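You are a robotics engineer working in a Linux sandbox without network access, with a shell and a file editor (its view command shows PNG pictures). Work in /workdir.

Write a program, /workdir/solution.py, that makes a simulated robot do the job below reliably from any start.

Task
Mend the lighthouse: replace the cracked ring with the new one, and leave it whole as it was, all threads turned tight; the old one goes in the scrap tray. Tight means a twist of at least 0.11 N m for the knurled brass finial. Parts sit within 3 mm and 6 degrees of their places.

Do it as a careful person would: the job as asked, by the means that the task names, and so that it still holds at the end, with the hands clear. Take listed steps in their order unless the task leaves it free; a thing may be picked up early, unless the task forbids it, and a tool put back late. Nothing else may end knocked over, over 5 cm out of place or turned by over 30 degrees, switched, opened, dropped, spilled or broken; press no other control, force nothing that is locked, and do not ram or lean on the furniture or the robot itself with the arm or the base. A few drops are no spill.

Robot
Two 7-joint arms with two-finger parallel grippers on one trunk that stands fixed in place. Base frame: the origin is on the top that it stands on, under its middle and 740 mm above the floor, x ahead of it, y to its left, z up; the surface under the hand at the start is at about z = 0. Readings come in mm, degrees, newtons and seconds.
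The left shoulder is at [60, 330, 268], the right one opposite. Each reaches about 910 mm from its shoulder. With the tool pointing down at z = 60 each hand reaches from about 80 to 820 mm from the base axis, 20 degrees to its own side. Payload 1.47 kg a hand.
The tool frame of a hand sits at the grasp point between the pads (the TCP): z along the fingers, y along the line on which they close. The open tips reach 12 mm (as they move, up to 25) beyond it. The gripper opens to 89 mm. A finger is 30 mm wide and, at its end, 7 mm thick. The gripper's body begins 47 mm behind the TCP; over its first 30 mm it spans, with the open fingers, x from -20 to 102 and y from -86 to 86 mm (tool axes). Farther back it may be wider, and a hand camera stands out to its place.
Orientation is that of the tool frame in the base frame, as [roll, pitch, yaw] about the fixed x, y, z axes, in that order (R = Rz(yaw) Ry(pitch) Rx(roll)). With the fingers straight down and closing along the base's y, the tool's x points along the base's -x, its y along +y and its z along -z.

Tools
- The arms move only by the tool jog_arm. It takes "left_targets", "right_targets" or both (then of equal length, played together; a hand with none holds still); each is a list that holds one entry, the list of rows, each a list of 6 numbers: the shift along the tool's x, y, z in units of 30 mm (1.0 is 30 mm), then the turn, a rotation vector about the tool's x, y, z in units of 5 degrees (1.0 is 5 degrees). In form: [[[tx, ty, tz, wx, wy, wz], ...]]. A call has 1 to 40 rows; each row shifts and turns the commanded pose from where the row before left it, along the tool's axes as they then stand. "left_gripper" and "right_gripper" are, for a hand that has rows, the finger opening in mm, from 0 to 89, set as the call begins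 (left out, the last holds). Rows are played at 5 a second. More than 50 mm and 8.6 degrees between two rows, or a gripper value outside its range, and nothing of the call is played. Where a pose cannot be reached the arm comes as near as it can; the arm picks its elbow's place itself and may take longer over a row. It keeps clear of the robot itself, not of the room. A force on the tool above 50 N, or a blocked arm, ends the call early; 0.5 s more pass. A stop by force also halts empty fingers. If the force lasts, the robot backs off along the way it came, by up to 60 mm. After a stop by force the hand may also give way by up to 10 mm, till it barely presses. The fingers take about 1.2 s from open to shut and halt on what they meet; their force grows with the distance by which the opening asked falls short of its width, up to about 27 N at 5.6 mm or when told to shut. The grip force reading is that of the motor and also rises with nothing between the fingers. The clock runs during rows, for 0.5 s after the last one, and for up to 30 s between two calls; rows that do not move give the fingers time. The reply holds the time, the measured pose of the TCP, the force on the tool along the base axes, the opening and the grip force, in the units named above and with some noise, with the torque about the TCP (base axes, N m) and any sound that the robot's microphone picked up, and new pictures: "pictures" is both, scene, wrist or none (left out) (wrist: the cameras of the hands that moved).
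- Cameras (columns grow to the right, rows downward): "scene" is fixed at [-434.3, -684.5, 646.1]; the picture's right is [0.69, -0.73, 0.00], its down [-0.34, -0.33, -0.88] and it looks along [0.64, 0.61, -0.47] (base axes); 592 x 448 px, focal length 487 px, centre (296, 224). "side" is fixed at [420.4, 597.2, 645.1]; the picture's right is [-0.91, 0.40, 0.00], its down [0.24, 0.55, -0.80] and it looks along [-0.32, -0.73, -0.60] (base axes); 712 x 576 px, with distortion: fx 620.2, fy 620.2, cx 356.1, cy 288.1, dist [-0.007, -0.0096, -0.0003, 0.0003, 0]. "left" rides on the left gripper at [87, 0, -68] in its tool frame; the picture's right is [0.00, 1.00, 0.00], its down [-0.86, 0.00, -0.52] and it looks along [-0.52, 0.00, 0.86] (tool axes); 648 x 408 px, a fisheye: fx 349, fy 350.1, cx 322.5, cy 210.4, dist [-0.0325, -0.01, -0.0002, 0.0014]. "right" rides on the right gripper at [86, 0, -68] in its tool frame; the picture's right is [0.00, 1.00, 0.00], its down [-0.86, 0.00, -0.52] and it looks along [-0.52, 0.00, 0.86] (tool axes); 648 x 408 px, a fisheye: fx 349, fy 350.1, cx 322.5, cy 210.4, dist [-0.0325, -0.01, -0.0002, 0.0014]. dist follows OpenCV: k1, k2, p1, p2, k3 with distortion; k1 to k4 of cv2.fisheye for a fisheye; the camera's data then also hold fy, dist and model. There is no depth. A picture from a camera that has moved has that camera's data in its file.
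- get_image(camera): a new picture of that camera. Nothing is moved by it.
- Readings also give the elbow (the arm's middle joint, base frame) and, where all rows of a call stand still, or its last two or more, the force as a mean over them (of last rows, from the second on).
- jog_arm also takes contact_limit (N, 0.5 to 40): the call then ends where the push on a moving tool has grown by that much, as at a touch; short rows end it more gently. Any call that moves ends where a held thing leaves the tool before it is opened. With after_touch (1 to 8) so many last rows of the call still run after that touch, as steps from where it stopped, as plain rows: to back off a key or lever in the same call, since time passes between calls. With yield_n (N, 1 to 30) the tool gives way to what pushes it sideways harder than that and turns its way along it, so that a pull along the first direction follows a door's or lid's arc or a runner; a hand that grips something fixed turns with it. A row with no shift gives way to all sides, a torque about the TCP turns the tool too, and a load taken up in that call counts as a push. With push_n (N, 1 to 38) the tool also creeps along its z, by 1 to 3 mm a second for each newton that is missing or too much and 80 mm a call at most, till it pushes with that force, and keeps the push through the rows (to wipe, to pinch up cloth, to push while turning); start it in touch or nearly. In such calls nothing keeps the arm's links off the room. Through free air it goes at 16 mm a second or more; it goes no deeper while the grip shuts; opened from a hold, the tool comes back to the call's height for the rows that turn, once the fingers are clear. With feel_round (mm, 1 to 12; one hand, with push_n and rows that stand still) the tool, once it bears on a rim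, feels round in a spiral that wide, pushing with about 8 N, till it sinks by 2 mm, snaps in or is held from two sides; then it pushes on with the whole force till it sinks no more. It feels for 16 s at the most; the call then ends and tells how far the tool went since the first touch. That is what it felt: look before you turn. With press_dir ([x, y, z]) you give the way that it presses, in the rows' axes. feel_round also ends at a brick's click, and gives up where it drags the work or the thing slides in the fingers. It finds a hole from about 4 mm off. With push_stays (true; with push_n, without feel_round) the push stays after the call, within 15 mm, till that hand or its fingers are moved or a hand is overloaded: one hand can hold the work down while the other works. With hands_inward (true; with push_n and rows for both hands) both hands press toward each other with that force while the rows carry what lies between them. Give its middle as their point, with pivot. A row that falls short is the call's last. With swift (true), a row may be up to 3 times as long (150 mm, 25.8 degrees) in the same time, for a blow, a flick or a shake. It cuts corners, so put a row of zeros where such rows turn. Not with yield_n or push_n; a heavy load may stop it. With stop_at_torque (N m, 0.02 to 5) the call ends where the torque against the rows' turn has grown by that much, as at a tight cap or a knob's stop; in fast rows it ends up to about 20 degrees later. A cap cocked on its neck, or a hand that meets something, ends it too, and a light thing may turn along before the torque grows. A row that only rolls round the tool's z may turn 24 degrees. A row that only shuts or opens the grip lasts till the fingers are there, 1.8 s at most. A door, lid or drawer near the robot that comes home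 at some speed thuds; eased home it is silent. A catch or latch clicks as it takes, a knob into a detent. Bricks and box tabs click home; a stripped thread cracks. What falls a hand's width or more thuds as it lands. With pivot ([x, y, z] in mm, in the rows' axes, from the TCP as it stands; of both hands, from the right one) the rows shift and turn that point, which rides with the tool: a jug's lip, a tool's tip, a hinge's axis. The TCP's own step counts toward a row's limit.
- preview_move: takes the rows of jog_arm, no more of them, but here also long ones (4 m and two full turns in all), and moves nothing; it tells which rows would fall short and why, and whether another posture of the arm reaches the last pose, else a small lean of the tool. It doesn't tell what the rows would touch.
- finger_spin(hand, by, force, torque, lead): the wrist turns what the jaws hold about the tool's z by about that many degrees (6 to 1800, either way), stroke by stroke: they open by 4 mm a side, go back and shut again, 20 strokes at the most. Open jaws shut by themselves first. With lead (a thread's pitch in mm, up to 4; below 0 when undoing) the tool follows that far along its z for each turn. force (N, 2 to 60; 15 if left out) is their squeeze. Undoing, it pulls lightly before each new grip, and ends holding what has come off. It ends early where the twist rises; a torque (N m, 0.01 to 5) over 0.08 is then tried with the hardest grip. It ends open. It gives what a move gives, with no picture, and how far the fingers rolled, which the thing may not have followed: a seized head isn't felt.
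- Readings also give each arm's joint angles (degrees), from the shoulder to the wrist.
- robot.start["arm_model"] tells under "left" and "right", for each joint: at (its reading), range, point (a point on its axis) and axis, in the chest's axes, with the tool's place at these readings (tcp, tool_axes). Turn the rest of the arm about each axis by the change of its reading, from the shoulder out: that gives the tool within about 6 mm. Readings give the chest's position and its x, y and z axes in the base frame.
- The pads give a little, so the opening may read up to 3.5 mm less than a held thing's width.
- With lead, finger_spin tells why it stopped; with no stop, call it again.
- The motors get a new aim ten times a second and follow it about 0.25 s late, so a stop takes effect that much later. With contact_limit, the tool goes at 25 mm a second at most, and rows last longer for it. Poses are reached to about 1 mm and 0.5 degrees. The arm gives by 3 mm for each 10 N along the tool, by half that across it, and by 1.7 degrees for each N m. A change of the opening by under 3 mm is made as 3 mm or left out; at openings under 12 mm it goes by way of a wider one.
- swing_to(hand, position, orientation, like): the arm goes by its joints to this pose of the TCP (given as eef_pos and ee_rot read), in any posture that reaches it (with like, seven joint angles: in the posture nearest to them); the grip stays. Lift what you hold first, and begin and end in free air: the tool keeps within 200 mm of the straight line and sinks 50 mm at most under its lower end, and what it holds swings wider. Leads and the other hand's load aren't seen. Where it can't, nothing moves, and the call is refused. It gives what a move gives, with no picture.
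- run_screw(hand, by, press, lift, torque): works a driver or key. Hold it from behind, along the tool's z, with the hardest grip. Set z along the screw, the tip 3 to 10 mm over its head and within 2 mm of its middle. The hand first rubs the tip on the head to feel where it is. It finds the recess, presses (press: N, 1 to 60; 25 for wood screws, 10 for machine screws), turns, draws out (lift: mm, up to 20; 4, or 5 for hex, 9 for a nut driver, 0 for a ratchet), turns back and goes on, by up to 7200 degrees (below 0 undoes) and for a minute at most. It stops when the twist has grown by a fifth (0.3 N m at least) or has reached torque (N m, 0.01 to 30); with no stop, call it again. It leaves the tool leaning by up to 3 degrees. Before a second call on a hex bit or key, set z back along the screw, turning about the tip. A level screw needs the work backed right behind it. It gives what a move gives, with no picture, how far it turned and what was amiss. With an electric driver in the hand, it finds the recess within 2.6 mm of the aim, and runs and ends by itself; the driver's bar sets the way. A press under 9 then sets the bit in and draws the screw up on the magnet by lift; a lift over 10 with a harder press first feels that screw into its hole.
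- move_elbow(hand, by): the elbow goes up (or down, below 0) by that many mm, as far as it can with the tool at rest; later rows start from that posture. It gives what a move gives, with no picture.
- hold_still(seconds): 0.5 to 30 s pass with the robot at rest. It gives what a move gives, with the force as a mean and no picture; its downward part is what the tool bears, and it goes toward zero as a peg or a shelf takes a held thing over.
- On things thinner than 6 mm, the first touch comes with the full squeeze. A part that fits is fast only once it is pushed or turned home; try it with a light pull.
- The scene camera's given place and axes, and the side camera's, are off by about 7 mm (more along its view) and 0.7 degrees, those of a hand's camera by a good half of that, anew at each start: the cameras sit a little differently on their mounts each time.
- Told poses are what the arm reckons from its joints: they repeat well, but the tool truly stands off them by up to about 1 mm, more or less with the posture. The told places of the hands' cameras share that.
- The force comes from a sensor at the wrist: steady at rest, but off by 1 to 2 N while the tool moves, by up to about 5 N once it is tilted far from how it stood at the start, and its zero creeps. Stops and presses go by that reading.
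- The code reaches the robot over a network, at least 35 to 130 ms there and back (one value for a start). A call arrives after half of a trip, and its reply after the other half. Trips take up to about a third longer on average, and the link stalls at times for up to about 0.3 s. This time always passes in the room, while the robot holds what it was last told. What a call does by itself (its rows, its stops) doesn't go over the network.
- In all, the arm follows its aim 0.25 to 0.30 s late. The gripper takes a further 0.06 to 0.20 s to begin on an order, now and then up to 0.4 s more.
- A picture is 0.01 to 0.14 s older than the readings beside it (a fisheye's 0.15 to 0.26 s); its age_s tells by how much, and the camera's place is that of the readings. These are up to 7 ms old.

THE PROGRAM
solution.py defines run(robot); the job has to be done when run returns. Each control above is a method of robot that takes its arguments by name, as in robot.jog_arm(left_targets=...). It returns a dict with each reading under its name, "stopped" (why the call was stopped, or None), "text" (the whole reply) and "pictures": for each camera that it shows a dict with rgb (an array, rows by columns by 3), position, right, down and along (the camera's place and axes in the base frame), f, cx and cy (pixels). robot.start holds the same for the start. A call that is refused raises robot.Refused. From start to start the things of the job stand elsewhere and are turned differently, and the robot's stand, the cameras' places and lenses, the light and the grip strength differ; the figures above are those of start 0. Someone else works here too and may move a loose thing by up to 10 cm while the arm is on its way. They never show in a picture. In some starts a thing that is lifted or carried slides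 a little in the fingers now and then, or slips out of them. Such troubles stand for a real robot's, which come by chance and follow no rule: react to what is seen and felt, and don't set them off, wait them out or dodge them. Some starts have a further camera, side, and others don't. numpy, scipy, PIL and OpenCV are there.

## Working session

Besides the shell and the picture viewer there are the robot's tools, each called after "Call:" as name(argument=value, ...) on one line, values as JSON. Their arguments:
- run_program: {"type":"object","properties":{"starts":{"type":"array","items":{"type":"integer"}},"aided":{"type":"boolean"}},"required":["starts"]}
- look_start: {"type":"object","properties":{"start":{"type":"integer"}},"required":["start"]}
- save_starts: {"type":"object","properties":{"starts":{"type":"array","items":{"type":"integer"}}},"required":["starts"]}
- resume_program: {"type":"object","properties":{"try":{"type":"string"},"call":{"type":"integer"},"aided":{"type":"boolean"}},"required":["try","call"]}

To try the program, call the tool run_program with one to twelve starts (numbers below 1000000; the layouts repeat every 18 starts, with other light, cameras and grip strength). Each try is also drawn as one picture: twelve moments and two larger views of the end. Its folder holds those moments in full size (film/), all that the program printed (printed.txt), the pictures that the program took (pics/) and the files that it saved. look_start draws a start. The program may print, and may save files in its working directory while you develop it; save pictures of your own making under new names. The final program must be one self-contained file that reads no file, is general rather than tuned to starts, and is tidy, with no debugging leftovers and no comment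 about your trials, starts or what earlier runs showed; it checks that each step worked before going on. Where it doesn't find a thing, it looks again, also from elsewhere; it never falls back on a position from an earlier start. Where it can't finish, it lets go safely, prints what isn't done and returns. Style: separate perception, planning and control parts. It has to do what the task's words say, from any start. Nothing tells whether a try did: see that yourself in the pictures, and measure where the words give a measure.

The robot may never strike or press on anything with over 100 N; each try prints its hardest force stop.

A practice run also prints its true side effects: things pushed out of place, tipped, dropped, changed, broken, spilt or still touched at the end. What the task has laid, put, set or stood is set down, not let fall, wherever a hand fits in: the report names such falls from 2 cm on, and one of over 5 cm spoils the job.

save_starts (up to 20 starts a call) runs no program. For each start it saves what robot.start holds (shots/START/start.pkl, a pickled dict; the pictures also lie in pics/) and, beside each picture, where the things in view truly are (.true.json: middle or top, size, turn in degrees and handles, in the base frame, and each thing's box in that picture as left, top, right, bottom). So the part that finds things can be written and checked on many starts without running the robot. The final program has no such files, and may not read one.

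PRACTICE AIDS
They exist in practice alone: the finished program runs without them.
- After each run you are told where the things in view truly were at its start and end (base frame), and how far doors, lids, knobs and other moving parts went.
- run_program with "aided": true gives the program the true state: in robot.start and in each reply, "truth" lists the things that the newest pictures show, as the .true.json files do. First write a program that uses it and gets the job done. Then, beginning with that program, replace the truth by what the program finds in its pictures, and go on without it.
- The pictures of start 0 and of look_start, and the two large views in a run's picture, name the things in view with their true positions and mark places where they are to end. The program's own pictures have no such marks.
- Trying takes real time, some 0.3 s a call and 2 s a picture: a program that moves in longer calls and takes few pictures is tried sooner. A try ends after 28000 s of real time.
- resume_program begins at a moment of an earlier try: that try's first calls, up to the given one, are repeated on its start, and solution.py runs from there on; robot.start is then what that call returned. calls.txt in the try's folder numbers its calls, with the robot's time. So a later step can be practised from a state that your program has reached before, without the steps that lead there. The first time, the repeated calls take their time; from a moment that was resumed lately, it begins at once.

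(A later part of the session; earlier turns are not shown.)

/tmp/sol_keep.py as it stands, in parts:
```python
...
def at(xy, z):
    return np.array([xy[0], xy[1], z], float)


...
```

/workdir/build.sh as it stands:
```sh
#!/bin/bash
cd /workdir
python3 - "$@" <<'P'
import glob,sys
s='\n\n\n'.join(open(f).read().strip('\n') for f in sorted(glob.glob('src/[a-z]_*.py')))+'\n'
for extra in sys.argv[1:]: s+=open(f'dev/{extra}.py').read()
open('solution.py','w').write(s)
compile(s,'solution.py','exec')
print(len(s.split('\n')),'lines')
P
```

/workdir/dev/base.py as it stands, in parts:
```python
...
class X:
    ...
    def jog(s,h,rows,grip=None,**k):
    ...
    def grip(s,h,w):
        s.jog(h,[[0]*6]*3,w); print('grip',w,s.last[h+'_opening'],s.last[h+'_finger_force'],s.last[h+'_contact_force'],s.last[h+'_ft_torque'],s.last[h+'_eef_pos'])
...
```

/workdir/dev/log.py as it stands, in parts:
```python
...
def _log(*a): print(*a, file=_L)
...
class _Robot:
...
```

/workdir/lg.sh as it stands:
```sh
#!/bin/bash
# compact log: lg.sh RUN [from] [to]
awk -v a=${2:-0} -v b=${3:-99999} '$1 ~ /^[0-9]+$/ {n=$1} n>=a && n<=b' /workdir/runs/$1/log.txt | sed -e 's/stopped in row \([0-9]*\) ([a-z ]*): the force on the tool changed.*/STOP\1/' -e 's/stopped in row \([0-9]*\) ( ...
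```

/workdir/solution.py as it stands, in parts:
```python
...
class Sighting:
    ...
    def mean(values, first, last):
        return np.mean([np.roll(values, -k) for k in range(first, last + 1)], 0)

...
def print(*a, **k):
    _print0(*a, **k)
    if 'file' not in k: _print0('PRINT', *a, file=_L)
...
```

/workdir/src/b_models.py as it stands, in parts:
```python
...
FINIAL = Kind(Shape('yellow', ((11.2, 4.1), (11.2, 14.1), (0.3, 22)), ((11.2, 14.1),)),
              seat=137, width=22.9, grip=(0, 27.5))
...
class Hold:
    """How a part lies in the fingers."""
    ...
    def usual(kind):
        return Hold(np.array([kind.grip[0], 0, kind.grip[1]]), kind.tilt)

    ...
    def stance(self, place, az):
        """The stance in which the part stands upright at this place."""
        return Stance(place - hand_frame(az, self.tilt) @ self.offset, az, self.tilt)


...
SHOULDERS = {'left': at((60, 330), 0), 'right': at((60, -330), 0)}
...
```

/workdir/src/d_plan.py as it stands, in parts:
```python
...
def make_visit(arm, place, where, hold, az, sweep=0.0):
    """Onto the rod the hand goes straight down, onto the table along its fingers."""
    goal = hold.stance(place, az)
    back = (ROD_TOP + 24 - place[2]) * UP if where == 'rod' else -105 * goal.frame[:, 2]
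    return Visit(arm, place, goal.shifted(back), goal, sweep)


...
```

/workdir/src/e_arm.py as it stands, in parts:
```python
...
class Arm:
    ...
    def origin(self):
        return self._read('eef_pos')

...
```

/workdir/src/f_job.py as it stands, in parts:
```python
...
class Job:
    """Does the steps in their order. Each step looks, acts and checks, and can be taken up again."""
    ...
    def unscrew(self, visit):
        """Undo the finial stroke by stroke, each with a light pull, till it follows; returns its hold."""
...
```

```bash
cd /workdir && cat > dev/x0.py <<'E'
class Y(X):
    def __init__(s,robot):
        super().__init__(robot)
        s.h=min(('left','right'),key=lambda h:robot.start[h+'_eef_pos'][2])
    def tw(s,n=4):
        v=[s.last[s.h+'_ft_torque'][2]]
        for _ in range(n-1):
            s.last=s.r.hold_still(seconds=0.5); v.append(s.last[s.h+'_ft_torque'][2])
        return v
    def truth(s):
        T={t['name']:t for t in s.r.get_image(camera=s.h)['truth']}
        r,f=T.get('lighthouse rock',{}),T.get('knurled brass finial',{})
        return f"rock {r.get('yaw')} {r.get('centre',r.get('top'))} fin {f.get('yaw')} {f.get('centre',f.get('top'))}"
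    def show(s,tag='',n=4):
        v=s.tw(n); h=s.h; L=s.last
        print(tag,L['t'],L[h+'_eef_pos'],L[h+'_ee_rot'][2],'F',L[h+'_contact_force'],'T',v,round(np.mean(v),3),'op',L[h+'_opening'],L[h+'_finger_force'],s.truth(),flush=True)
    def roll(s,a,dz=0,grip=None,n=1,still=2,**k):
        s.jog(s.h,[[0,0,-dz/30/n,0,0,-a/5/n]]*n+[[0]*6]*still,grip,**k)
        if s.last['stopped']: print('  STOP',s.last['stopped'])
E
cat > dev/e13.py <<'E'
def run(robot):
    x=Y(robot); h=x.h
    x.show('open')
    r=robot.preview_move(**{h+'_targets':[[[0]*6]]}); print(r.keys(), r['text'])
    x.grip(h,0); x.show('grip')
    for k in range(14):
        x.roll(6); x.show(f'u{k}')
E
cat dev/base.py dev/x0.py dev/e13.py > solution.py
```

```text
(no output)
```

Call:
resume_program(try="016_start6", call=66, aided=true)

```text
start 6: the program ran to its end; ended at 156 s after 80 calls; force stops 0; side effects: mayak knob is still touched; picture: runs/017_start6/film.png
truly, at the start (base frame, mm): new ring middle [270.0, 378.0, 15.0], turned 126.0 degrees; railed gallery middle [240.0, 250.0, 92.0], turned -90.0 degrees; lighthouse lantern middle [240.0, 250.0, 103.0], turned -90.0 degrees; lighthouse roof middle [240.0, 250.0, 127.0], turned -90.0 degrees; knurled brass finial middle [240.0, 250.0, 148.0], turned -90.0 degrees; cracked ring middle [240.0, 250.0, 67.0], turned -90.0 degrees; mayak scrap top [210.0, 540.0, 4.0], turned -85.0 degrees; leaflet middle [467.0, -3.0, 133.0], turned -78.0 degrees; scrap tray middle [210.0, 540.0, 13.0], turned -85.0 degrees; lighthouse rock middle [240.0, 250.0, 73.0], turned -90.0 degrees; glue bottle middle [645.0, 650.0, 60.0], turned -90.0 degrees
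truly, at the end (base frame, mm): new ring middle [270.0, 378.0, 15.0], turned 126.0 degrees; railed gallery middle [240.0, 250.0, 92.0], turned -90.0 degrees; lighthouse lantern middle [240.0, 250.0, 103.0], turned -90.0 degrees; lighthouse roof middle [240.0, 250.0, 127.0], turned -90.0 degrees; knurled brass finial middle [240.0, 250.0, 148.0], turned -6.0 degrees; cracked ring middle [240.0, 250.0, 67.0], turned -90.0 degrees; mayak scrap top [210.0, 540.0, 4.0], turned -85.0 degrees; lighthouse rock middle [240.0, 250.0, 73.0], turned -90.0 degrees; scrap tray middle [210.0, 540.0, 13.0], turned -85.0 degrees; leaflet middle [467.0, -3.0, 133.0], turned -78.0 degrees
0, 162.9]
grip 93.9 [240.2, 250.1, 162.8] -94.3 F [1.2, -0.4, -0.3] T [-0.01, -0.05, -0.02, 0.0] -0.02 op 22.9 22.8 rock -90.0 [240.0, 250.0, 73.0] fin -90.0 [240.0, 250.0, 148.0]
u0 98.3 [240.2, 250.1, 162.8] -88.4 F [0.7, -0.2, -0.1] T [-0.03, -0.01, -0.05, -0.02] -0.028 op 22.9 22.7 rock -90.0 [240.0, 250.0, 73.0] fin -84.0 [240.0, 250.0, 148.0]
u1 102.7 [240.2, 250.1, 162.7] -82.6 F [0.5, -0.1, -0.1] T [0.03, 0.02, 0.01, 0.0] 0.015 op 22.9 22.9 rock -90.0 [240.0, 250.0, 73.0] fin -78.0 [240.0, 250.0, 148.0]
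u2 107.2 [240.2, 250.1, 162.7] -76.4 F [0.2, 0.0, 0.0] T [-0.02, -0.01, -0.01, -0.01] -0.012 op 22.9 23.5 rock -90.0 [240.0, 250.0, 73.0] fin -72.0 [240.0, 250.0, 148.0]
u3 111.6 [240.2, 250.0, 162.8] -70.2 F [0.5, 0.1, -0.2] T [-0.01, -0.02, -0.02, -0.02] -0.018 op 22.9 22.6 rock -90.0 [240.0, 250.0, 73.0] fin -66.0 [240.0, 250.0, 148.0]
u4 116.1 [240.2, 250.0, 162.8] -64.3 F [0.1, 0.0, 0.1] T [0.01, 0.02, 0.01, 0.01] 0.012 op 22.9 23.2 rock -90.0 [240.0, 250.0, 73.0] fin -60.0 [240.0, 250.0, 148.0]
u5 120.5 [240.2, 250.0, 162.8] -58.3 F [0.2, 0.0, 0.0] T [0.02, 0.03, 0.02, 0.02] 0.023 op 22.9 22.6 rock -90.0 [240.0, 250.0, 73.0] fin -54.0 [240.0, 250.0, 148.0]
u6 125.0 [240.2, 250.0, 162.8] -52.5 F [0.0, 0.1, 0.0] T [0.0, 0.0, 0.0, 0.0] 0.0 op 22.9 22.4 rock -90.0 [240.0, 250.0, 73.0] fin -48.0 [240.0, 250.0, 148.0]
u7 129.4 [240.2, 250.0, 162.8] -46.6 F [0.0, 0.4, -0.1] T [0.0, 0.01, 0.01, -0.01] 0.002 op 22.9 22.7 rock -90.0 [240.0, 250.0, 73.0] fin -42.0 [240.0, 250.0, 148.0]
u8 134.0 [240.2, 250.1, 162.8] -40.5 F [0.1, 0.0, 0.0] T [0.02, 0.01, 0.01, 0.01] 0.012 op 22.9 22.4 rock -90.0 [240.0, 250.0, 73.0] fin -36.0 [240.0, 250.0, 148.0]
u9 138.4 [240.2, 250.1, 162.9] -34.4 F [0.1, 0.5, 0.0] T [0.0, 0.0, 0.0, 0.0] 0.0 op 22.9 23.1 rock -90.0 [240.0, 250.0, 73.0] fin -30.0 [240.0, 250.0, 148.0]
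u10 142.8 [240.2, 250.1, 162.9] -28.6 F [-0.1, 0.4, 0.0] T [0.01, 0.02, 0.02, 0.02] 0.018 op 22.9 22.6 rock -90.0 [240.0, 250.0, 73.0] fin -24.0 [240.0, 250.0, 148.0]
u11 147.2 [240.2, 250.0, 162.9] -22.6 F [0.0, 0.5, 0.0] T [0.0, -0.02, -0.01, -0.01] -0.01 op 22.9 22.8 rock -90.0 [240.0, 250.0, 73.0] fin -18.0 [240.0, 250.0, 148.0]
u12 151.7 [240.1, 250.0, 162.9] -16.3 F [0.0, 0.0, 0.0] T [0.0, 0.01, 0.0, 0.0] 0.002 op 22.9 23.0 rock -90.0 [240.0, 250.0, 73.0] fin -11.0 [240.0, 250.0, 148.0]
u13 156.1 [240.1, 250.0, 162.9] -10.4 F [0.1, 0.1, 0.1] T [0.02, 0.01, 0.01, 0.01] 0.012 op 22.9 22.6 rock -90.0 [240.0, 250.0, 73.0] fin -6.0 [240.0, 250.0, 148.0]
```

```bash
cd /workdir && cat > dev/e14.py <<'E'

import builtins
def run(robot):
    r=_Robot(robot); r.start=dict(robot.hold_still(seconds=0.5), pictures={h: robot.get_image(camera=h)['pictures'][h] for h in SHOULDERS})
    job=Job(r); arm=min(job.arms,key=lambda a:a.origin[2])
    p0=arm._play
    def play(rows,opening=None,**k):
        s=p0(rows,opening,**k)
        T={t['name']:t for t in robot.get_image(camera=arm.side)['truth']}
        a,f=T.get('lighthouse rock',{}),T.get('knurled brass finial',{})
        _log('      TR', a.get('yaw'),a.get('centre'),a.get('tilt'),'fin',f.get('yaw'),f.get('centre'))
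        return s
    arm._play=play
    place=at(arm.origin,137)
    visit=make_visit(arm,place,'rod',Hold.usual(FINIAL),arm.stance.az,180)
    job.unscrew(visit)
E
./build.sh log e14
```

```text
1622 lines
```

Call:
resume_program(try="016_start6", call=66, aided=true)

```text
start 6: the program ran to its end; ended at 191 s after 63 calls; force stops 0; side effects: mayak knob is still touched; picture: runs/018_start6/film.png
truly, at the start (base frame, mm): new ring middle [270.0, 378.0, 15.0], turned 126.0 degrees; railed gallery middle [240.0, 250.0, 92.0], turned -90.0 degrees; lighthouse lantern middle [240.0, 250.0, 103.0], turned -90.0 degrees; lighthouse roof middle [240.0, 250.0, 127.0], turned -90.0 degrees; knurled brass finial middle [240.0, 250.0, 148.0], turned -90.0 degrees; cracked ring middle [240.0, 250.0, 67.0], turned -90.0 degrees; mayak scrap top [210.0, 540.0, 4.0], turned -85.0 degrees; leaflet middle [467.0, -3.0, 133.0], turned -78.0 degrees; scrap tray middle [210.0, 540.0, 13.0], turned -85.0 degrees; lighthouse rock middle [240.0, 250.0, 73.0], turned -90.0 degrees; glue bottle middle [645.0, 650.0, 60.0], turned -90.0 degrees
truly, at the end (base frame, mm): new ring middle [270.0, 378.0, 15.0], turned 126.0 degrees; railed gallery middle [241.0, 252.0, 92.0], turned -80.0 degrees; lighthouse lantern middle [241.0, 252.0, 103.0], turned -80.0 degrees; lighthouse roof middle [241.0, 252.0, 127.0], turned -79.0 degrees; knurled brass finial middle [240.0, 249.0, 164.0], turned 92.0 degrees; cracked ring middle [241.0, 252.0, 67.0], turned -80.0 degrees; mayak scrap top [210.0, 540.0, 4.0], turned -85.0 degrees; lighthouse rock middle [241.0, 252.0, 73.0], turned -80.0 degrees; scrap tray middle [210.0, 540.0, 13.0], turned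 -85.0 degrees; leaflet middle [467.0, -3.0, 133.0], turned -78.0 degrees
```

```bash
cd /workdir && ./lg.sh 018_start6 | sed -e 's/<unscrew//' | paste - - | cut -c1-220 | sed -e 's/  */ /g'
```

```text
1 90.7 l play<roll<stroke [239.9,249.9,163.6] [-0.3,85.7] F [0.9,-0.7,-4.6] T 0.0 op 22.9 22.8 	 TR -90.0 [240.0,250.0,73.0] 0 fin 90.0 [240.0,250.0,148.0]
2 94.7 l play<roll<roll_back [239.8,249.8,164.4] [0.1,-94.5] F [0.1,0.0,-0.3] T 0.0 op 34.8 0.1 	 TR -90.0 [240.0,250.0,73.0] 0 fin 90.0 [240.0,250.0,148.0]
3 98.6 l play<roll<stroke [240.0,250.1,164.9] [-0.3,85.7] F [1.5,-0.5,-6.2] T 0.02 op 22.9 22.6 	 TR -90.0 [240.0,250.0,73.0] 0 fin -90.0 [240.0,250.0,149.0]
4 102.6 l play<roll<roll_back [239.6,249.6,165.6] [0.2,-94.3] F [0.1,0.1,-0.1] T 0.0 op 34.8 0.1 	 TR -90.0 [240.0,250.0,73.0] 0 fin -90.0 [240.0,250.0,149.0]
5 106.3 l play<roll<stroke [239.5,250.3,166.2] [-0.1,86.0] F [-2.5,0.4,-2.8] T 0.0 op 22.9 22.9 	 TR -89.0 [239.0,250.0,73.0] 0 fin 91.0 [239.0,250.0,149.0]
6 109.9 l play<roll<roll_back [239.9,249.8,167.1] [0.1,-94.7] F [0.1,0.2,-0.3] T 0.0 op 34.8 0.1 	 TR -89.0 [239.0,250.0,73.0] 0 fin 91.0 [239.0,250.0,149.0]
7 111.2 l play<go [240.1,249.8,166.2] [0.1,-94.2] F [0.3,0.2,-0.3] T -0.01 op 34.8 0.2 	 TR -89.0 [239.0,250.0,73.0] 0 fin 91.0 [239.0,250.0,149.0]
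8 114.8 l play<roll<stroke [239.2,250.0,166.6] [-0.1,86.0] F [-2.6,-0.6,-4.2] T -0.01 op 22.9 23.0 	 TR -89.0 [239.0,250.0,73.0] 0 fin -89.0 [239.0,250.0,150.0]
9 118.9 l play<roll<roll_back [240.3,250.3,167.9] [0.0,-94.4] F [0.2,0.1,-0.2] T 0.01 op 34.8 0.1 	 TR -89.0 [239.0,250.0,73.0] 0 fin -89.0 [239.0,250.0,150.0]
10 120.1 l play<go [239.6,249.4,166.7] [0.0,-94.3] F [0.2,0.3,-0.3] T 0.0 op 34.8 0.1 	 TR -89.0 [239.0,250.0,73.0] 0 fin -89.0 [239.0,250.0,150.0]
11 124.0 l play<roll<stroke [239.4,249.8,167.6] [-0.2,85.8] F [-2.5,-0.1,-5.0] T 0.0 op 22.9 23.2 	 TR -89.0 [239.0,249.0,73.0] 0 fin 91.0 [239.0,250.0,151.0]
12 128.5 l play<roll<roll_back [239.8,249.7,168.0] [-0.1,-94.5] F [0.1,0.2,-0.1] T 0.0 op 34.8 0.1 	 TR -89.0 [239.0,249.0,73.0] 0 fin 92.0 [239.0,249.0,150.0]
13 132.1 l play<roll<stroke [239.4,249.9,168.3] [-0.1,85.5] F [0.9,-0.3,-5.9] T 0.02 op 22.9 22.9 	 TR -87.0 [240.0,250.0,73.0] 0 fin -89.0 [240.0,250.0,151.0]
14 136.2 l play<roll<roll_back [239.9,249.6,167.2] [0.0,-94.3] F [0.2,0.2,-0.2] T 0.0 op 34.8 0.0 	 TR -87.0 [240.0,250.0,73.0] 0 fin -89.0 [240.0,250.0,151.0]
15 139.8 l play<roll<stroke [239.6,250.4,168.2] [-0.5,85.9] F [0.8,2.0,-4.2] T 0.02 op 22.9 22.6 	 TR -87.0 [239.0,250.0,73.0] 0 fin 92.0 [239.0,250.0,152.0]
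16 144.3 l play<roll<roll_back [240.2,249.6,168.4] [-0.1,-94.4] F [0.0,0.2,-0.3] T 0.0 op 34.8 0.0 	 TR -87.0 [240.0,250.0,73.0] 0 fin 91.0 [240.0,250.0,151.0]
17 148.0 l play<roll<stroke [239.2,249.3,168.9] [-0.3,85.6] F [-2.7,0.5,-2.6] T 0.02 op 22.9 23.6 	 TR -86.0 [239.0,249.0,73.0] 0 fin -89.0 [239.0,249.0,152.0]
18 151.6 l play<roll<roll_back [239.7,249.5,170.2] [-0.1,-94.5] F [0.1,0.1,-0.2] T 0.0 op 34.8 0.1 	 TR -86.0 [239.0,249.0,73.0] 0 fin -88.0 [239.0,249.0,152.0]
19 152.9 l play<go [240.3,250.4,168.5] [0.5,-94.5] F [0.1,0.1,0.0] T 0.0 op 34.8 0.0 	 TR -86.0 [239.0,249.0,73.0] 0 fin -88.0 [239.0,249.0,152.0]
20 156.6 l play<roll<stroke [239.6,249.3,169.6] [-0.2,85.9] F [0.2,-3.4,-4.2] T -0.01 op 22.9 23.0 	 TR -86.0 [240.0,250.0,74.0] 1 fin 91.0 [240.0,251.0,153.0]
21 160.7 l play<roll<roll_back [240.3,250.0,169.7] [0.1,-94.3] F [-0.2,0.2,-0.1] T 0.0 op 34.8 0.1 	 TR -86.0 [240.0,250.0,73.0] 0 fin 92.0 [240.0,250.0,152.0]
22 164.3 l play<roll<stroke [240.0,250.3,170.2] [-0.2,85.9] F [1.0,-0.4,-3.8] T 0.01 op 22.9 22.5 	 TR -85.0 [240.0,251.0,73.0] 0 fin -88.0 [240.0,251.0,153.0]
23 168.0 l play<roll<roll_back [240.4,250.1,170.1] [0.1,-94.5] F [0.0,0.1,-0.1] T 0.0 op 34.8 0.0 	 TR -85.0 [240.0,251.0,73.0] 0 fin -88.0 [240.0,251.0,153.0]
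24 171.6 l play<roll<stroke [239.3,250.4,171.2] [-0.3,85.9] F [-2.9,0.5,-1.0] T 0.0 op 22.9 23.1 	 TR -83.0 [239.0,250.0,73.0] 0 fin 92.0 [239.0,250.0,153.0]
25 172.7 l play<feel [239.0,250.3,171.1] [-0.3,86.0] F [-5.4,1.9,0.9] T 0.01 op 22.9 23.7 STOP2	 TR -83.0 [239.0,250.0,73.0] 0 fin 92.0 [239.0,250.0,153.0]
26 176.7 l play<roll<roll_back [240.1,250.5,169.7] [0.5,-94.9] F [0.0,0.0,-0.2] T 0.01 op 34.8 0.0 	 TR -83.0 [239.0,250.0,73.0] 0 fin 92.0 [239.0,250.0,153.0]
27 180.6 l play<roll<stroke [240.2,250.5,170.5] [-0.4,85.1] F [1.4,0.9,-8.3] T 0.01 op 22.9 23.1 	 TR -80.0 [241.0,252.0,74.0] 0 fin -88.0 [240.0,251.0,154.0]
28 185.1 l play<roll<roll_back [240.7,250.1,170.4] [0.2,-94.3] F [0.0,0.2,-0.1] T 0.0 op 34.8 0.1 	 TR -80.0 [241.0,252.0,73.0] 0 fin -88.0 [241.0,252.0,154.0]
29 188.7 l play<roll<stroke [240.3,251.6,171.5] [-0.4,85.8] F [2.2,4.4,-0.3] T 0.01 op 22.9 22.7 	 TR -80.0 [241.0,251.0,74.0] 1 fin 92.0 [240.0,250.0,155.0]
30 191.2 l play<feel [239.8,250.1,180.0] [-0.2,85.6] F [0.0,0.0,-0.5] T 0.0 op 22.9 22.8 	 TR -80.0 [241.0,252.0,73.0] 0 fin 92.0 [240.0,249.0,164.0]
```

```bash
cd /workdir && ./lg.sh 016_start6 370 485 | grep -v "wait<mean" | cut -c1-150
```

```text
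371 619.4 l go<trim [236.6,251.2,179.6] [0.4,76.2] F [-0.4,-0.4,0.0] T -0.01 op 22.9 23.4 
372 620.5 l go<trim [236.6,251.6,178.4] [0.4,75.7] F [-0.5,-0.5,0.0] T -0.01 op 22.9 22.8 
373 623.0 l feel<slide [236.8,251.4,170.3] [0.4,75.7] F [-0.7,-0.4,0.9] T -0.01 op 22.9 23.0 STOP9
374 624.0 l wait<relieve<slide<thread_on [236.8,251.4,170.3] [0.4,75.7] F [-0.6,-0.3,0.6] T -0.01 op 22.9 22.8 
375 625.1 l feel<slide [236.8,251.4,170.3] [0.4,75.7] F [-0.7,-0.4,0.8] T -0.01 op 22.9 22.6 STOP3
376 626.2 l wait<relieve<slide<thread_on [236.8,251.4,170.3] [0.4,75.7] F [-0.6,-0.4,0.6] T -0.01 op 22.9 23.0 
377 629.4 l roll<thread_on [236.7,251.3,169.8] [-0.3,-104.3] F [-1.7,-4.3,0.1] T -0.01 op 22.9 23.0 
378 630.7 l set_fingers<thread_on [237.0,252.0,169.5] [-0.3,-104.3] F [-0.6,-0.5,0.3] T -0.01 op 35.9 0.0 
379 631.9 l go<come_out [236.4,250.8,197.4] [-0.3,-104.3] F [-0.6,-0.4,0.4] T -0.02 op 35.9 0.0 
STEP 11 tighten after call 379
381 638.0 l go<travel [236.5,251.1,197.9] [-0.3,65.8] F [-0.3,-0.5,0.5] T -0.02 op 35.9 0.1 
PIC 50 look<tighten
   fit blue [236.9 250.9   0. ] 0.75 moved 0.3 err [-0.1 -0.1  0. ] tilt 0 yaw -60.0
   onrod yellow [236.9 250.9 142.1] 0.90 err [-0.1 -0.1  0.1] tilt 0 yaw -96.0
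384 641.9 l feel<go_in [236.7,250.7,163.1] [0.2,66.3] F [-0.4,-0.4,0.4] T -0.01 op 35.9 0.1 
385 646.1 l roll<stroke<tighten [237.0,251.1,162.3] [0.2,-114.1] F [-1.9,4.1,3.8] T 0.01 op 22.9 22.8 
386 650.1 l roll<roll_back<tighten [236.9,250.6,162.3] [0.3,66.5] F [-0.6,-0.5,0.3] T -0.01 op 34.8 0.1 
387 654.7 l roll<stroke<tighten [237.1,251.3,162.0] [-0.1,-114.0] F [0.0,4.2,1.0] T 0.0 op 22.9 22.9 
388 658.7 l roll<roll_back<tighten [236.9,250.0,162.6] [0.0,66.1] F [-0.4,-0.4,0.2] T -0.02 op 34.8 0.2 
389 663.9 l roll<stroke<tighten [237.3,251.4,161.7] [0.0,-114.1] F [-0.2,4.3,1.2] T 0.01 op 22.9 23.3 
390 667.7 l roll<roll_back<tighten [237.2,250.1,162.7] [0.0,66.0] F [-0.2,-0.4,0.2] T -0.02 op 34.8 0.1 
391 672.6 l roll<stroke<tighten [237.2,251.4,162.0] [-0.1,-114.3] F [-0.4,4.6,1.0] T 0.01 op 22.9 22.5 
392 676.6 l roll<roll_back<tighten [237.0,250.0,162.6] [-0.1,66.4] F [-0.5,-0.2,0.5] T -0.02 op 34.8 0.0 
393 681.2 l roll<stroke<tighten [237.3,251.0,161.9] [0.1,-113.9] F [-0.4,4.5,1.4] T -0.01 op 22.9 23.0 
394 685.2 l roll<roll_back<tighten [237.0,250.4,162.7] [0.1,66.1] F [-0.5,-0.3,0.3] T -0.02 op 34.8 0.0 
395 689.6 l roll<stroke<tighten [237.3,250.8,162.1] [0.0,-114.0] F [0.5,4.0,0.7] T 0.01 op 22.9 22.7 
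396 693.2 l roll<roll_back<tighten [236.7,250.6,162.5] [0.2,65.9] F [-0.5,-0.1,0.3] T -0.01 op 34.8 0.1 
397 697.0 l roll<stroke<tighten [237.3,251.0,162.0] [-0.1,-113.9] F [0.2,-0.3,0.4] T -0.03 op 22.9 23.1 
398 700.5 l roll<roll_back<tighten [237.0,250.6,162.1] [0.2,65.8] F [-0.3,-0.2,0.4] T -0.01 op 34.8 0.0 
399 704.9 l roll<stroke<tighten [237.3,251.0,161.6] [-0.2,-114.2] F [-0.6,-0.2,0.2] T -0.03 op 22.9 23.6 
400 708.5 l roll<roll_back<tighten [236.9,250.8,162.3] [0.0,65.8] F [-0.5,-0.1,0.4] T -0.01 op 34.8 0.0 
401 712.9 l roll<stroke<tighten [237.2,250.7,161.7] [0.0,-113.9] F [-0.6,-0.1,0.4] T -0.03 op 22.9 22.3 
402 716.5 l roll<roll_back<tighten [237.0,250.8,162.5] [0.1,65.7] F [-0.6,-0.4,0.5] T -0.02 op 34.8 0.0 
403 721.0 l roll<stroke<tighten [237.2,250.8,161.8] [0.0,-114.2] F [-0.1,-1.1,0.3] T -0.03 op 22.9 23.3 
404 724.6 l roll<roll_back<tighten [236.9,250.6,162.3] [0.0,66.0] F [-0.6,-0.3,0.2] T -0.01 op 34.8 0.1 
405 729.1 l roll<stroke<tighten [237.3,251.0,161.8] [0.0,-113.5] F [0.1,-0.5,0.5] T -0.07 op 22.9 23.3 STOP12 the torque grew by the amount asked; th
406 732.7 l roll<roll_back<wring [237.2,250.6,163.0] [0.2,66.0] F [-0.3,-0.2,0.3] T -0.02 op 34.8 0.1 
409 736.4 l set_fingers<wring<tighten [237.1,250.6,163.0] [0.2,66.0] F [-1.1,0.0,0.6] T 0.01 op 22.9 22.8 
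410 737.5 l roll<wring<tighten [237.1,250.6,162.9] [0.2,60.5] F [-1.1,0.4,0.5] T 0.11 op 22.9 22.9 
413 740.8 l roll<wring<tighten [237.1,250.6,162.8] [0.2,54.4] F [-0.5,-0.2,0.6] T 0.09 op 22.9 22.3 
416 744.1 l roll<wring<tighten [237.1,250.7,162.6] [0.2,48.3] F [1.0,-0.8,0.4] T 0.03 op 22.9 23.2 
419 747.4 l roll<wring<tighten [237.2,250.7,162.5] [0.2,42.4] F [-0.4,-0.3,0.6] T 0.12 op 22.9 23.0 
422 750.7 l roll<wring<tighten [237.3,250.8,162.5] [0.2,36.2] F [0.2,-0.1,0.3] T 0.08 op 22.9 23.0 
425 754.0 l roll<wring<tighten [237.7,250.9,162.5] [0.2,30.3] F [-0.1,-0.8,0.3] T 0.08 op 22.9 22.9 
428 757.3 l roll<wring<tighten [237.5,250.8,162.5] [0.2,24.3] F [-1.2,-1.7,0.3] T 0.07 op 22.9 22.6 
431 760.6 l roll<wring<tighten [237.7,250.8,162.5] [0.2,18.3] F [-0.7,-0.4,0.5] T 0.14 op 22.9 23.0 
434 763.9 l roll<wring<tighten [238.0,250.8,162.5] [0.2,12.5] F [0.8,-0.3,0.4] T 0.07 op 22.9 22.4 
437 767.1 l roll<wring<tighten [237.9,250.8,162.4] [0.2,6.4] F [0.2,-0.4,0.6] T 0.08 op 22.9 23.3 
PRINT [97. 80. 30. 97. 63. 47. 93. 93. 67. 77.]
440 771.8 l roll<roll_back<tighten [237.3,250.6,162.8] [0.0,65.9] F [-0.6,-0.4,0.5] T -0.02 op 34.8 0.2 
441 773.6 l roll<stroke<tighten [237.2,250.5,162.7] [-0.1,64.9] F [-0.2,-0.4,0.2] T -0.14 op 22.9 22.7 STOP4 the torque grew by the amount asked; the
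442 775.6 l roll<roll_back<wring [237.2,250.5,162.6] [-0.1,66.2] F [-0.6,-0.2,0.4] T -0.02 op 34.8 0.0 
445 779.1 l set_fingers<wring<tighten [237.2,250.5,162.5] [0.0,66.2] F [0.5,-0.8,0.4] T 0.0 op 22.9 22.7 
446 780.2 l roll<wring<tighten [237.3,250.6,162.5] [0.0,60.7] F [-1.0,0.8,1.0] T 0.05 op 22.9 22.5 
449 783.7 l roll<wring<tighten [237.2,250.6,162.5] [0.0,54.6] F [-0.6,-0.5,0.3] T 0.13 op 22.9 23.4 
452 787.0 l roll<wring<tighten [237.3,250.7,162.4] [0.0,48.5] F [0.0,0.1,0.5] T 0.03 op 22.9 22.8 
455 790.3 l roll<wring<tighten [237.4,250.8,162.3] [0.0,42.3] F [-0.1,-0.2,0.3] T 0.08 op 22.9 23.2 
458 793.6 l roll<wring<tighten [237.4,250.7,162.3] [0.1,36.7] F [-0.1,-0.5,0.2] T 0.06 op 22.9 22.9 
461 796.9 l roll<wring<tighten [237.5,250.8,162.2] [0.0,30.5] F [0.3,-0.3,0.3] T 0.07 op 22.9 22.1 
464 800.1 l roll<wring<tighten [237.6,250.8,162.2] [0.0,24.7] F [-0.6,-0.7,0.6] T 0.19 op 22.9 22.7 
467 803.4 l roll<wring<tighten [237.7,250.8,162.2] [0.0,18.7] F [-0.9,-0.3,0.6] T 0.13 op 22.9 22.3 
470 806.7 l roll<wring<tighten [237.7,250.8,162.2] [-0.1,12.4] F [2.4,-0.6,0.2] T 0.09 op 22.9 23.3 
473 810.0 l roll<wring<tighten [237.7,250.7,162.1] [0.1,6.3] F [-0.6,-0.9,0.5] T -0.07 op 22.9 22.9 
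PRINT [ 57.  73.  10.  47.  43.  37. 133.  83.  73. -70.]
476 813.5 l set_fingers<tighten [237.7,250.7,162.1] [0.1,6.3] F [-0.6,-0.3,0.1] T -0.02 op 34.8 0.0 
477 814.7 l go<come_out [236.1,251.1,197.7] [0.1,6.3] F [-0.3,-0.3,0.0] T -0.02 op 34.8 0.0 
PIC 51 look<tighten
   fit blue [237.5 250.4   0. ] 0.76 moved 0.7 err [ 0.5 -0.6  0. ] tilt 0 yaw -61.0
   onrod yellow [237.5 250.6 137.2] 0.92 err [ 0.5 -0.4  0.2] tilt 0 yaw 69.0
STEP 12 check_scrap after call 479
480 819.4 l go<rest [400.3,363.0,400.5] [0.1,0.1] F [-0.4,-0.3,0.2] T -0.02 op 34.8 0.1 
PRINT The lighthouse is mended.
PRINT calls 480 pics 52 real 895
```

```bash
cd /workdir && cat > dev/e13.py <<'E'
def run(robot):
    x=Y(robot); h=x.h
    x.show('open')
    r=robot.preview_move(**{h+'_targets':[[[0]*6]]}); print(r.keys(), r['text'][:200])
    x.grip(h,0); x.roll(-140,n=8); x.show('140')
    for k in range(14):
        x.roll(-5); x.show(f't{k}',8)
    x.grip(h,35); x.roll(200,n=10); x.show('back')
    for tq in (0.12,0.15,0.2):
        r=robot.finger_spin(hand=h,by=90,force=60,torque=tq,lead=1); x.last=r
        print([l for l in r['text'].split('\n') if not l.startswith(('left','right','chest','t:','truth'))]); x.show(f'spin{tq}',2)
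E
cat dev/base.py dev/x0.py dev/e13.py > solution.py
```

```text
(no output)
```

Call:
resume_program(try="016_start6", call=404, aided=true)

```text
start 6: the program ran to its end; ended at 915 s after 152 calls; force stops 0; side effects: none; picture: runs/019_start6/film.png
truly, at the start (base frame, mm): new ring middle [270.0, 378.0, 15.0], turned 126.0 degrees; railed gallery middle [240.0, 250.0, 92.0], turned -90.0 degrees; lighthouse lantern middle [240.0, 250.0, 103.0], turned -90.0 degrees; lighthouse roof middle [240.0, 250.0, 127.0], turned -90.0 degrees; knurled brass finial middle [240.0, 250.0, 148.0], turned -90.0 degrees; cracked ring middle [240.0, 250.0, 67.0], turned -90.0 degrees; mayak scrap top [210.0, 540.0, 4.0], turned -85.0 degrees; leaflet middle [467.0, -3.0, 133.0], turned -78.0 degrees; scrap tray middle [210.0, 540.0, 13.0], turned -85.0 degrees; lighthouse rock middle [240.0, 250.0, 73.0], turned -90.0 degrees; glue bottle middle [645.0, 650.0, 60.0], turned -90.0 degrees
truly, at the end (base frame, mm): new ring middle [237.0, 251.0, 67.0], turned 117.0 degrees; railed gallery middle [237.0, 251.0, 92.0], turned -61.0 degrees; lighthouse lantern middle [236.0, 251.0, 103.0], turned -61.0 degrees; lighthouse roof middle [236.0, 250.0, 127.0], turned -61.0 degrees; knurled brass finial middle [237.0, 251.0, 148.0], turned 68.0 degrees; cracked ring middle [210.0, 540.0, 19.0], turned 38.0 degrees; mayak scrap top [210.0, 540.0, 4.0], turned -85.0 degrees; lighthouse rock middle [237.0, 251.0, 73.0], turned -61.0 degrees; scrap tray middle [210.0, 540.0, 13.0], turned -85.0 degrees; leaflet middle [467.0, -3.0, 133.0], turned -78.0 degrees
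.7 [237.0, 250.8, 163.2] -108.9 F [-0.5, 0.2, 0.2] T [0.04, -0.01, 0.0, 0.01, 0.03, 0.05, 0.06, 0.07] 0.031 op 22.9 22.7 rock -61.0 [237.0, 251.0, 73.0] fin 85.0 [237.0, 251.0, 148.0]
t7 806.2 [237.1, 250.8, 162.8] -114.1 F [-0.6, -1.0, 0.2] T [-0.01, 0.03, 0.06, -0.04, 0.02, 0.06, 0.04, 0.0] 0.02 op 22.9 23.2 rock -61.0 [237.0, 251.0, 73.0] fin 80.0 [237.0, 251.0, 148.0]
t8 814.9 [237.1, 250.8, 162.5] -118.9 F [-0.3, 0.2, 0.0] T [0.05, 0.06, 0.08, 0.1, 0.09, 0.08, 0.1, 0.08] 0.08 op 22.9 22.5 rock -61.0 [237.0, 251.0, 73.0] fin 75.0 [237.0, 251.0, 148.0]
t9 823.6 [236.9, 250.9, 162.4] -123.9 F [0.2, -1.1, 0.3] T [0.17, -0.01, -0.02, 0.09, -0.04, -0.09, 0.07, -0.07] 0.012 op 22.9 23.1 rock -61.0 [237.0, 251.0, 73.0] fin 71.0 [237.0, 251.0, 148.0]
t10 832.2 [237.0, 251.0, 162.2] -129.0 F [-0.6, 0.5, 0.2] T [0.12, 0.08, 0.07, 0.07, 0.08, 0.07, 0.08, 0.05] 0.078 op 22.9 22.8 rock -61.0 [237.0, 251.0, 73.0] fin 70.0 [237.0, 251.0, 148.0]
t11 841.0 [237.1, 251.0, 162.6] -134.0 F [-0.6, 0.1, 0.0] T [0.04, 0.02, -0.01, -0.09, -0.07, -0.02, 0.03, 0.03] -0.009 op 22.9 22.5 rock -61.0 [237.0, 251.0, 73.0] fin 70.0 [237.0, 251.0, 148.0]
t12 849.7 [237.1, 250.8, 162.6] -139.1 F [-0.1, 3.4, -0.2] T [0.08, 0.06, 0.03, 0.03, 0.0, -0.06, 0.0, 0.0] 0.018 op 22.9 22.9 rock -61.0 [237.0, 251.0, 73.0] fin 70.0 [237.0, 251.0, 148.0]
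t13 858.3 [237.0, 250.7, 162.4] -143.9 F [-0.9, -1.0, 0.1] T [0.03, -0.03, 0.0, 0.05, 0.04, 0.01, -0.02, -0.05] 0.004 op 22.9 23.5 rock -61.0 [237.0, 251.0, 73.0] fin 70.0 [237.0, 251.0, 148.0]
grip 35 34.8 0.0 [-0.4, -0.2, 0.1] [0.03, -0.05, -0.02] [237.0, 250.7, 162.4]
back 866.1 [236.8, 250.6, 162.5] 55.8 F [-0.4, -0.1, 0.1] T [-0.02, -0.02, -0.02, -0.03] -0.022 op 34.8 0.1 rock -61.0 [237.0, 251.0, 73.0] fin 70.0 [237.0, 251.0, 148.0]
['fingers rolled: 1.0', 'strokes: 2', 'stopped: the twist at the wrist rose to the torque asked for']
spin0.12 880.0 [236.9, 250.7, 162.1] 54.4 F [-0.5, -0.4, 0.0] T [-0.02, -0.02] -0.02 op 34.8 0.1 rock -61.0 [237.0, 251.0, 73.0] fin 70.0 [237.0, 251.0, 148.0]
['fingers rolled: 1.0', 'strokes: 2', 'stopped: the twist at the wrist rose to the torque asked for']
spin0.15 894.1 [237.3, 250.6, 161.7] 48.7 F [-0.4, -0.3, 0.2] T [-0.02, -0.02] -0.02 op 34.8 0.1 rock -61.0 [237.0, 251.0, 73.0] fin 77.0 [237.0, 251.0, 148.0]
['fingers rolled: 90.0', 'strokes: 3']
spin0.2 914.9 [236.9, 250.5, 161.4] -45.5 F [-0.4, -0.4, 0.0] T [-0.02, -0.02] -0.02 op 34.8 0.0 rock -61.0 [237.0, 251.0, 73.0] fin 68.0 [237.0, 251.0, 148.0]
```

```bash
cd /workdir && cut -c1-260 runs/019_start6/printed.txt | sed -e 's/\[237.0, 251.0, 73.0\]//'; ./lg.sh 016_start0 404 700 | grep "PRINT\|stroke\|onrod\|blue" | cut -c1-160
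```

```text
open 727.8 [237.0, 250.6, 162.3] 66.0 F [-0.6, -0.3, 0.2] T [-0.01, -0.01, -0.01, -0.01] -0.01 op 34.8 0.1 rock -61.0  fin -99.0 [237.0, 251.0, 148.0]
dict_keys(['stopped', 'text', 'every row is in reach', 'truth', 'pictures']) every row is in reach
grip 0 22.9 23.0 [0.5, -0.7, 0.3] [0.03, -0.07, -0.01] [237.1, 250.5, 162.3]
140 736.2 [237.2, 251.0, 162.0] -74.1 F [-0.2, 0.1, -0.4] T [-0.02, -0.01, -0.02, 0.0] -0.012 op 22.9 22.8 rock -61.0  fin 120.0 [237.0, 251.0, 148.0]
t0 744.8 [237.2, 251.0, 162.0] -79.0 F [-0.3, 0.1, -3.4] T [0.01, -0.01, 0.01, 0.01, -0.02, -0.02, -0.01, 0.01] -0.002 op 22.9 23.0 rock -61.0  fin 115.0 [237.0, 251.0, 148.0]
t1 753.5 [237.1, 251.0, 162.2] -83.9 F [-0.3, -0.6, 0.1] T [-0.04, -0.01, -0.02, -0.02, 0.0, 0.0, 0.0, 0.0] -0.011 op 22.9 22.8 rock -61.0  fin 110.0 [237.0, 251.0, 148.0]
t2 762.1 [237.2, 251.0, 162.4] -88.9 F [-0.9, -0.4, 0.4] T [0.0, 0.01, 0.01, 0.01, 0.01, 0.0, 0.0, -0.01] 0.004 op 22.9 23.3 rock -61.0  fin 105.0 [237.0, 251.0, 148.0]
t3 770.8 [237.2, 251.0, 162.5] -93.8 F [-0.3, 0.2, 0.3] T [-0.01, -0.02, -0.02, -0.02, 0.0, 0.0, 0.01, 0.02] -0.005 op 22.9 23.1 rock -61.0  fin 100.0 [237.0, 251.0, 148.0]
t4 779.5 [237.1, 251.1, 162.7] -98.8 F [0.4, -1.0, -0.2] T [0.02, -0.01, 0.0, 0.0, -0.02, -0.01, 0.01, -0.02] -0.004 op 22.9 23.3 rock -61.0  fin 95.0 [237.0, 251.0, 148.0]
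t5 788.1 [237.0, 250.9, 163.0] -104.0 F [0.6, -0.9, 0.1] T [-0.05, 0.05, -0.02, 0.05, -0.02, 0.02, 0.01, 0.0] 0.005 op 22.9 23.0 rock -61.0  fin 90.0 [237.0, 251.0, 148.0]
t6 796.7 [237.0, 250.8, 163.2] -108.9 F [-0.5, 0.2, 0.2] T [0.04, -0.01, 0.0, 0.01, 0.03, 0.05, 0.06, 0.07] 0.031 op 22.9 22.7 rock -61.0  fin 85.0 [237.0, 251.0, 148.0]
t7 806.2 [237.1, 250.8, 162.8] -114.1 F [-0.6, -1.0, 0.2] T [-0.01, 0.03, 0.06, -0.04, 0.02, 0.06, 0.04, 0.0] 0.02 op 22.9 23.2 rock -61.0  fin 80.0 [237.0, 251.0, 148.0]
t8 814.9 [237.1, 250.8, 162.5] -118.9 F [-0.3, 0.2, 0.0] T [0.05, 0.06, 0.08, 0.1, 0.09, 0.08, 0.1, 0.08] 0.08 op 22.9 22.5 rock -61.0  fin 75.0 [237.0, 251.0, 148.0]
t9 823.6 [236.9, 250.9, 162.4] -123.9 F [0.2, -1.1, 0.3] T [0.17, -0.01, -0.02, 0.09, -0.04, -0.09, 0.07, -0.07] 0.012 op 22.9 23.1 rock -61.0  fin 71.0 [237.0, 251.0, 148.0]
t10 832.2 [237.0, 251.0, 162.2] -129.0 F [-0.6, 0.5, 0.2] T [0.12, 0.08, 0.07, 0.07, 0.08, 0.07, 0.08, 0.05] 0.078 op 22.9 22.8 rock -61.0  fin 70.0 [237.0, 251.0, 148.0]
t11 841.0 [237.1, 251.0, 162.6] -134.0 F [-0.6, 0.1, 0.0] T [0.04, 0.02, -0.01, -0.09, -0.07, -0.02, 0.03, 0.03] -0.009 op 22.9 22.5 rock -61.0  fin 70.0 [237.0, 251.0, 148.0]
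t12 849.7 [237.1, 250.8, 162.6] -139.1 F [-0.1, 3.4, -0.2] T [0.08, 0.06, 0.03, 0.03, 0.0, -0.06, 0.0, 0.0] 0.018 op 22.9 22.9 rock -61.0  fin 70.0 [237.0, 251.0, 148.0]
t13 858.3 [237.0, 250.7, 162.4] -143.9 F [-0.9, -1.0, 0.1] T [0.03, -0.03, 0.0, 0.05, 0.04, 0.01, -0.02, -0.05] 0.004 op 22.9 23.5 rock -61.0  fin 70.0 [237.0, 251.0, 148.0]
grip 35 34.8 0.0 [-0.4, -0.2, 0.1] [0.03, -0.05, -0.02] [237.0, 250.7, 162.4]
back 866.1 [236.8, 250.6, 162.5] 55.8 F [-0.4, -0.1, 0.1] T [-0.02, -0.02, -0.02, -0.03] -0.022 op 34.8 0.1 rock -61.0  fin 70.0 [237.0, 251.0, 148.0]
['fingers rolled: 1.0', 'strokes: 2', 'stopped: the twist at the wrist rose to the torque asked for']
spin0.12 880.0 [236.9, 250.7, 162.1] 54.4 F [-0.5, -0.4, 0.0] T [-0.02, -0.02] -0.02 op 34.8 0.1 rock -61.0  fin 70.0 [237.0, 251.0, 148.0]
['fingers rolled: 1.0', 'strokes: 2', 'stopped: the twist at the wrist rose to the torque asked for']
spin0.15 894.1 [237.3, 250.6, 161.7] 48.7 F [-0.4, -0.3, 0.2] T [-0.02, -0.02] -0.02 op 34.8 0.1 rock -61.0  fin 77.0 [237.0, 251.0, 148.0]
['fingers rolled: 90.0', 'strokes: 3']
spin0.2 914.9 [236.9, 250.5, 161.4] -45.5 F [-0.4, -0.4, 0.0] T [-0.02, -0.02] -0.02 op 34.8 0.0 rock -61.0  fin 68.0 [237.0, 251.0, 148.0]
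   fit blue [ 142.9 -151.5    0. ] 0.76 moved 1.2 err [-0.1 -0.5  0. ] tilt 0 yaw -47.0
   onrod yellow [ 142.9 -151.2  142.1] 0.90 err [-0.1 -0.2  0.1] tilt 0 yaw -70.0
409 651.5 r roll<stroke<tighten [142.8,-150.9,162.0] [0.1,-25.2] F [0.7,4.4,1.4] T 0.03 op 22.3 26.6 
411 660.5 r roll<stroke<tighten [143.7,-151.8,161.7] [-0.4,-24.3] F [5.8,-2.0,1.8] T 0.0 op 22.3 26.5 
413 669.0 r roll<stroke<tighten [143.8,-151.9,161.9] [0.0,-25.0] F [6.2,-1.2,1.8] T 0.01 op 22.3 26.7 
415 678.0 r roll<stroke<tighten [144.0,-152.2,161.7] [-0.1,-24.5] F [5.6,-1.9,2.1] T 0.03 op 22.3 26.8 
417 685.8 r roll<stroke<tighten [143.7,-152.1,162.3] [0.0,-25.0] F [3.7,-3.6,1.6] T 0.01 op 22.3 27.0 
419 695.2 r roll<stroke<tighten [143.6,-152.0,162.5] [0.0,-24.2] F [3.5,-3.5,1.2] T 0.02 op 22.3 26.6 
422 704.7 r roll<stroke<tighten [143.3,-151.8,162.4] [0.0,-25.4] F [1.9,-6.5,4.5] T 0.02 op 22.3 26.5 
426 715.9 r roll<stroke<tighten [142.1,-151.3,162.2] [0.6,-24.3] F [-5.8,-0.8,3.4] T 0.02 op 22.3 27.3 
428 724.4 r roll<stroke<tighten [142.1,-151.2,161.9] [0.5,-24.9] F [-5.2,-0.3,1.2] T 0.02 op 22.8 27.3 
430 733.2 r roll<stroke<tighten [142.5,-150.2,162.3] [0.3,-24.5] F [-4.1,3.4,0.5] T 0.02 op 22.8 27.2 
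433 742.6 r roll<stroke<tighten [143.3,-151.3,162.5] [-0.2,-24.6] F [3.6,1.8,1.6] T 0.07 op 22.8 26.9 
435 747.7 r roll<stroke<tighten [142.7,-151.4,161.7] [-0.1,149.6] F [0.8,-0.6,0.3] T -0.07 op 22.8 26.5 STOP4 the torque grew by the amount asked; th
PRINT [ 33.  40.  80. 100.  63.  73.  93.  53.  63.  63.]
471 790.4 r roll<stroke<tighten [142.7,-151.8,162.5] [-0.3,155.0] F [-0.7,-0.8,0.2] T -0.09 op 22.8 27.0 STOP4 the torque grew by the amount asked; th
PRINT [107.  70.  43.  87.  77.  63.   3.  70.  73.  63.]
507 833.4 r roll<stroke<tighten [142.8,-152.2,162.5] [-0.5,155.3] F [0.0,-0.2,0.3] T -0.12 op 22.8 26.6 STOP3 the torque grew by the amount asked; th
PRINT [ 73.  77.  30.  57.  70. -13. 100.  83.  60.  90.]
543 876.5 r roll<stroke<tighten [142.6,-152.3,162.5] [-0.6,154.8] F [-0.2,-0.6,0.2] T -0.12 op 22.8 26.8 STOP3 the torque grew by the amount asked; th
PRINT [103.  90.  37.  77. 123.  93.  97.  60.  70.  43.]
579 919.6 r roll<stroke<tighten [142.2,-152.1,163.0] [-0.7,154.4] F [-1.0,-0.9,0.3] T -0.11 op 22.8 26.6 STOP4 the torque grew by the amount asked; th
PRINT [113.  70.  57.  37. 117.  87.  77. 123.  57. 103.]
616 963.6 r roll<stroke<tighten [142.2,-151.3,162.0] [0.0,153.7] F [1.3,2.1,0.2] T -0.09 op 22.8 26.8 STOP4 the torque grew by the amount asked; th
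PRINT [ 77. 107.  73.  30.  90.  87.  97. 117.  47.  60.]
653 1007.9 r roll<stroke<tighten [143.5,-151.0,162.5] [0.2,154.4] F [-0.4,0.1,0.2] T -0.1 op 22.8 26.3 STOP4 the torque grew by the amount asked; th
PRINT [ 83.  97.  87.  50.  63. 140.  90.  87.  70.  83.]
   fit blue [ 142.5 -150.8    0. ] 0.76 moved 0.8 err [-0.5  0.2  0. ] tilt 0 yaw -55.0
   onrod yellow [ 142.6 -150.8  136.3] 0.95 err [-0.4  0.2 -0.7] tilt 0 yaw 80.0
PRINT The lighthouse is mended.
PRINT calls 692 pics 62 real 1348
```

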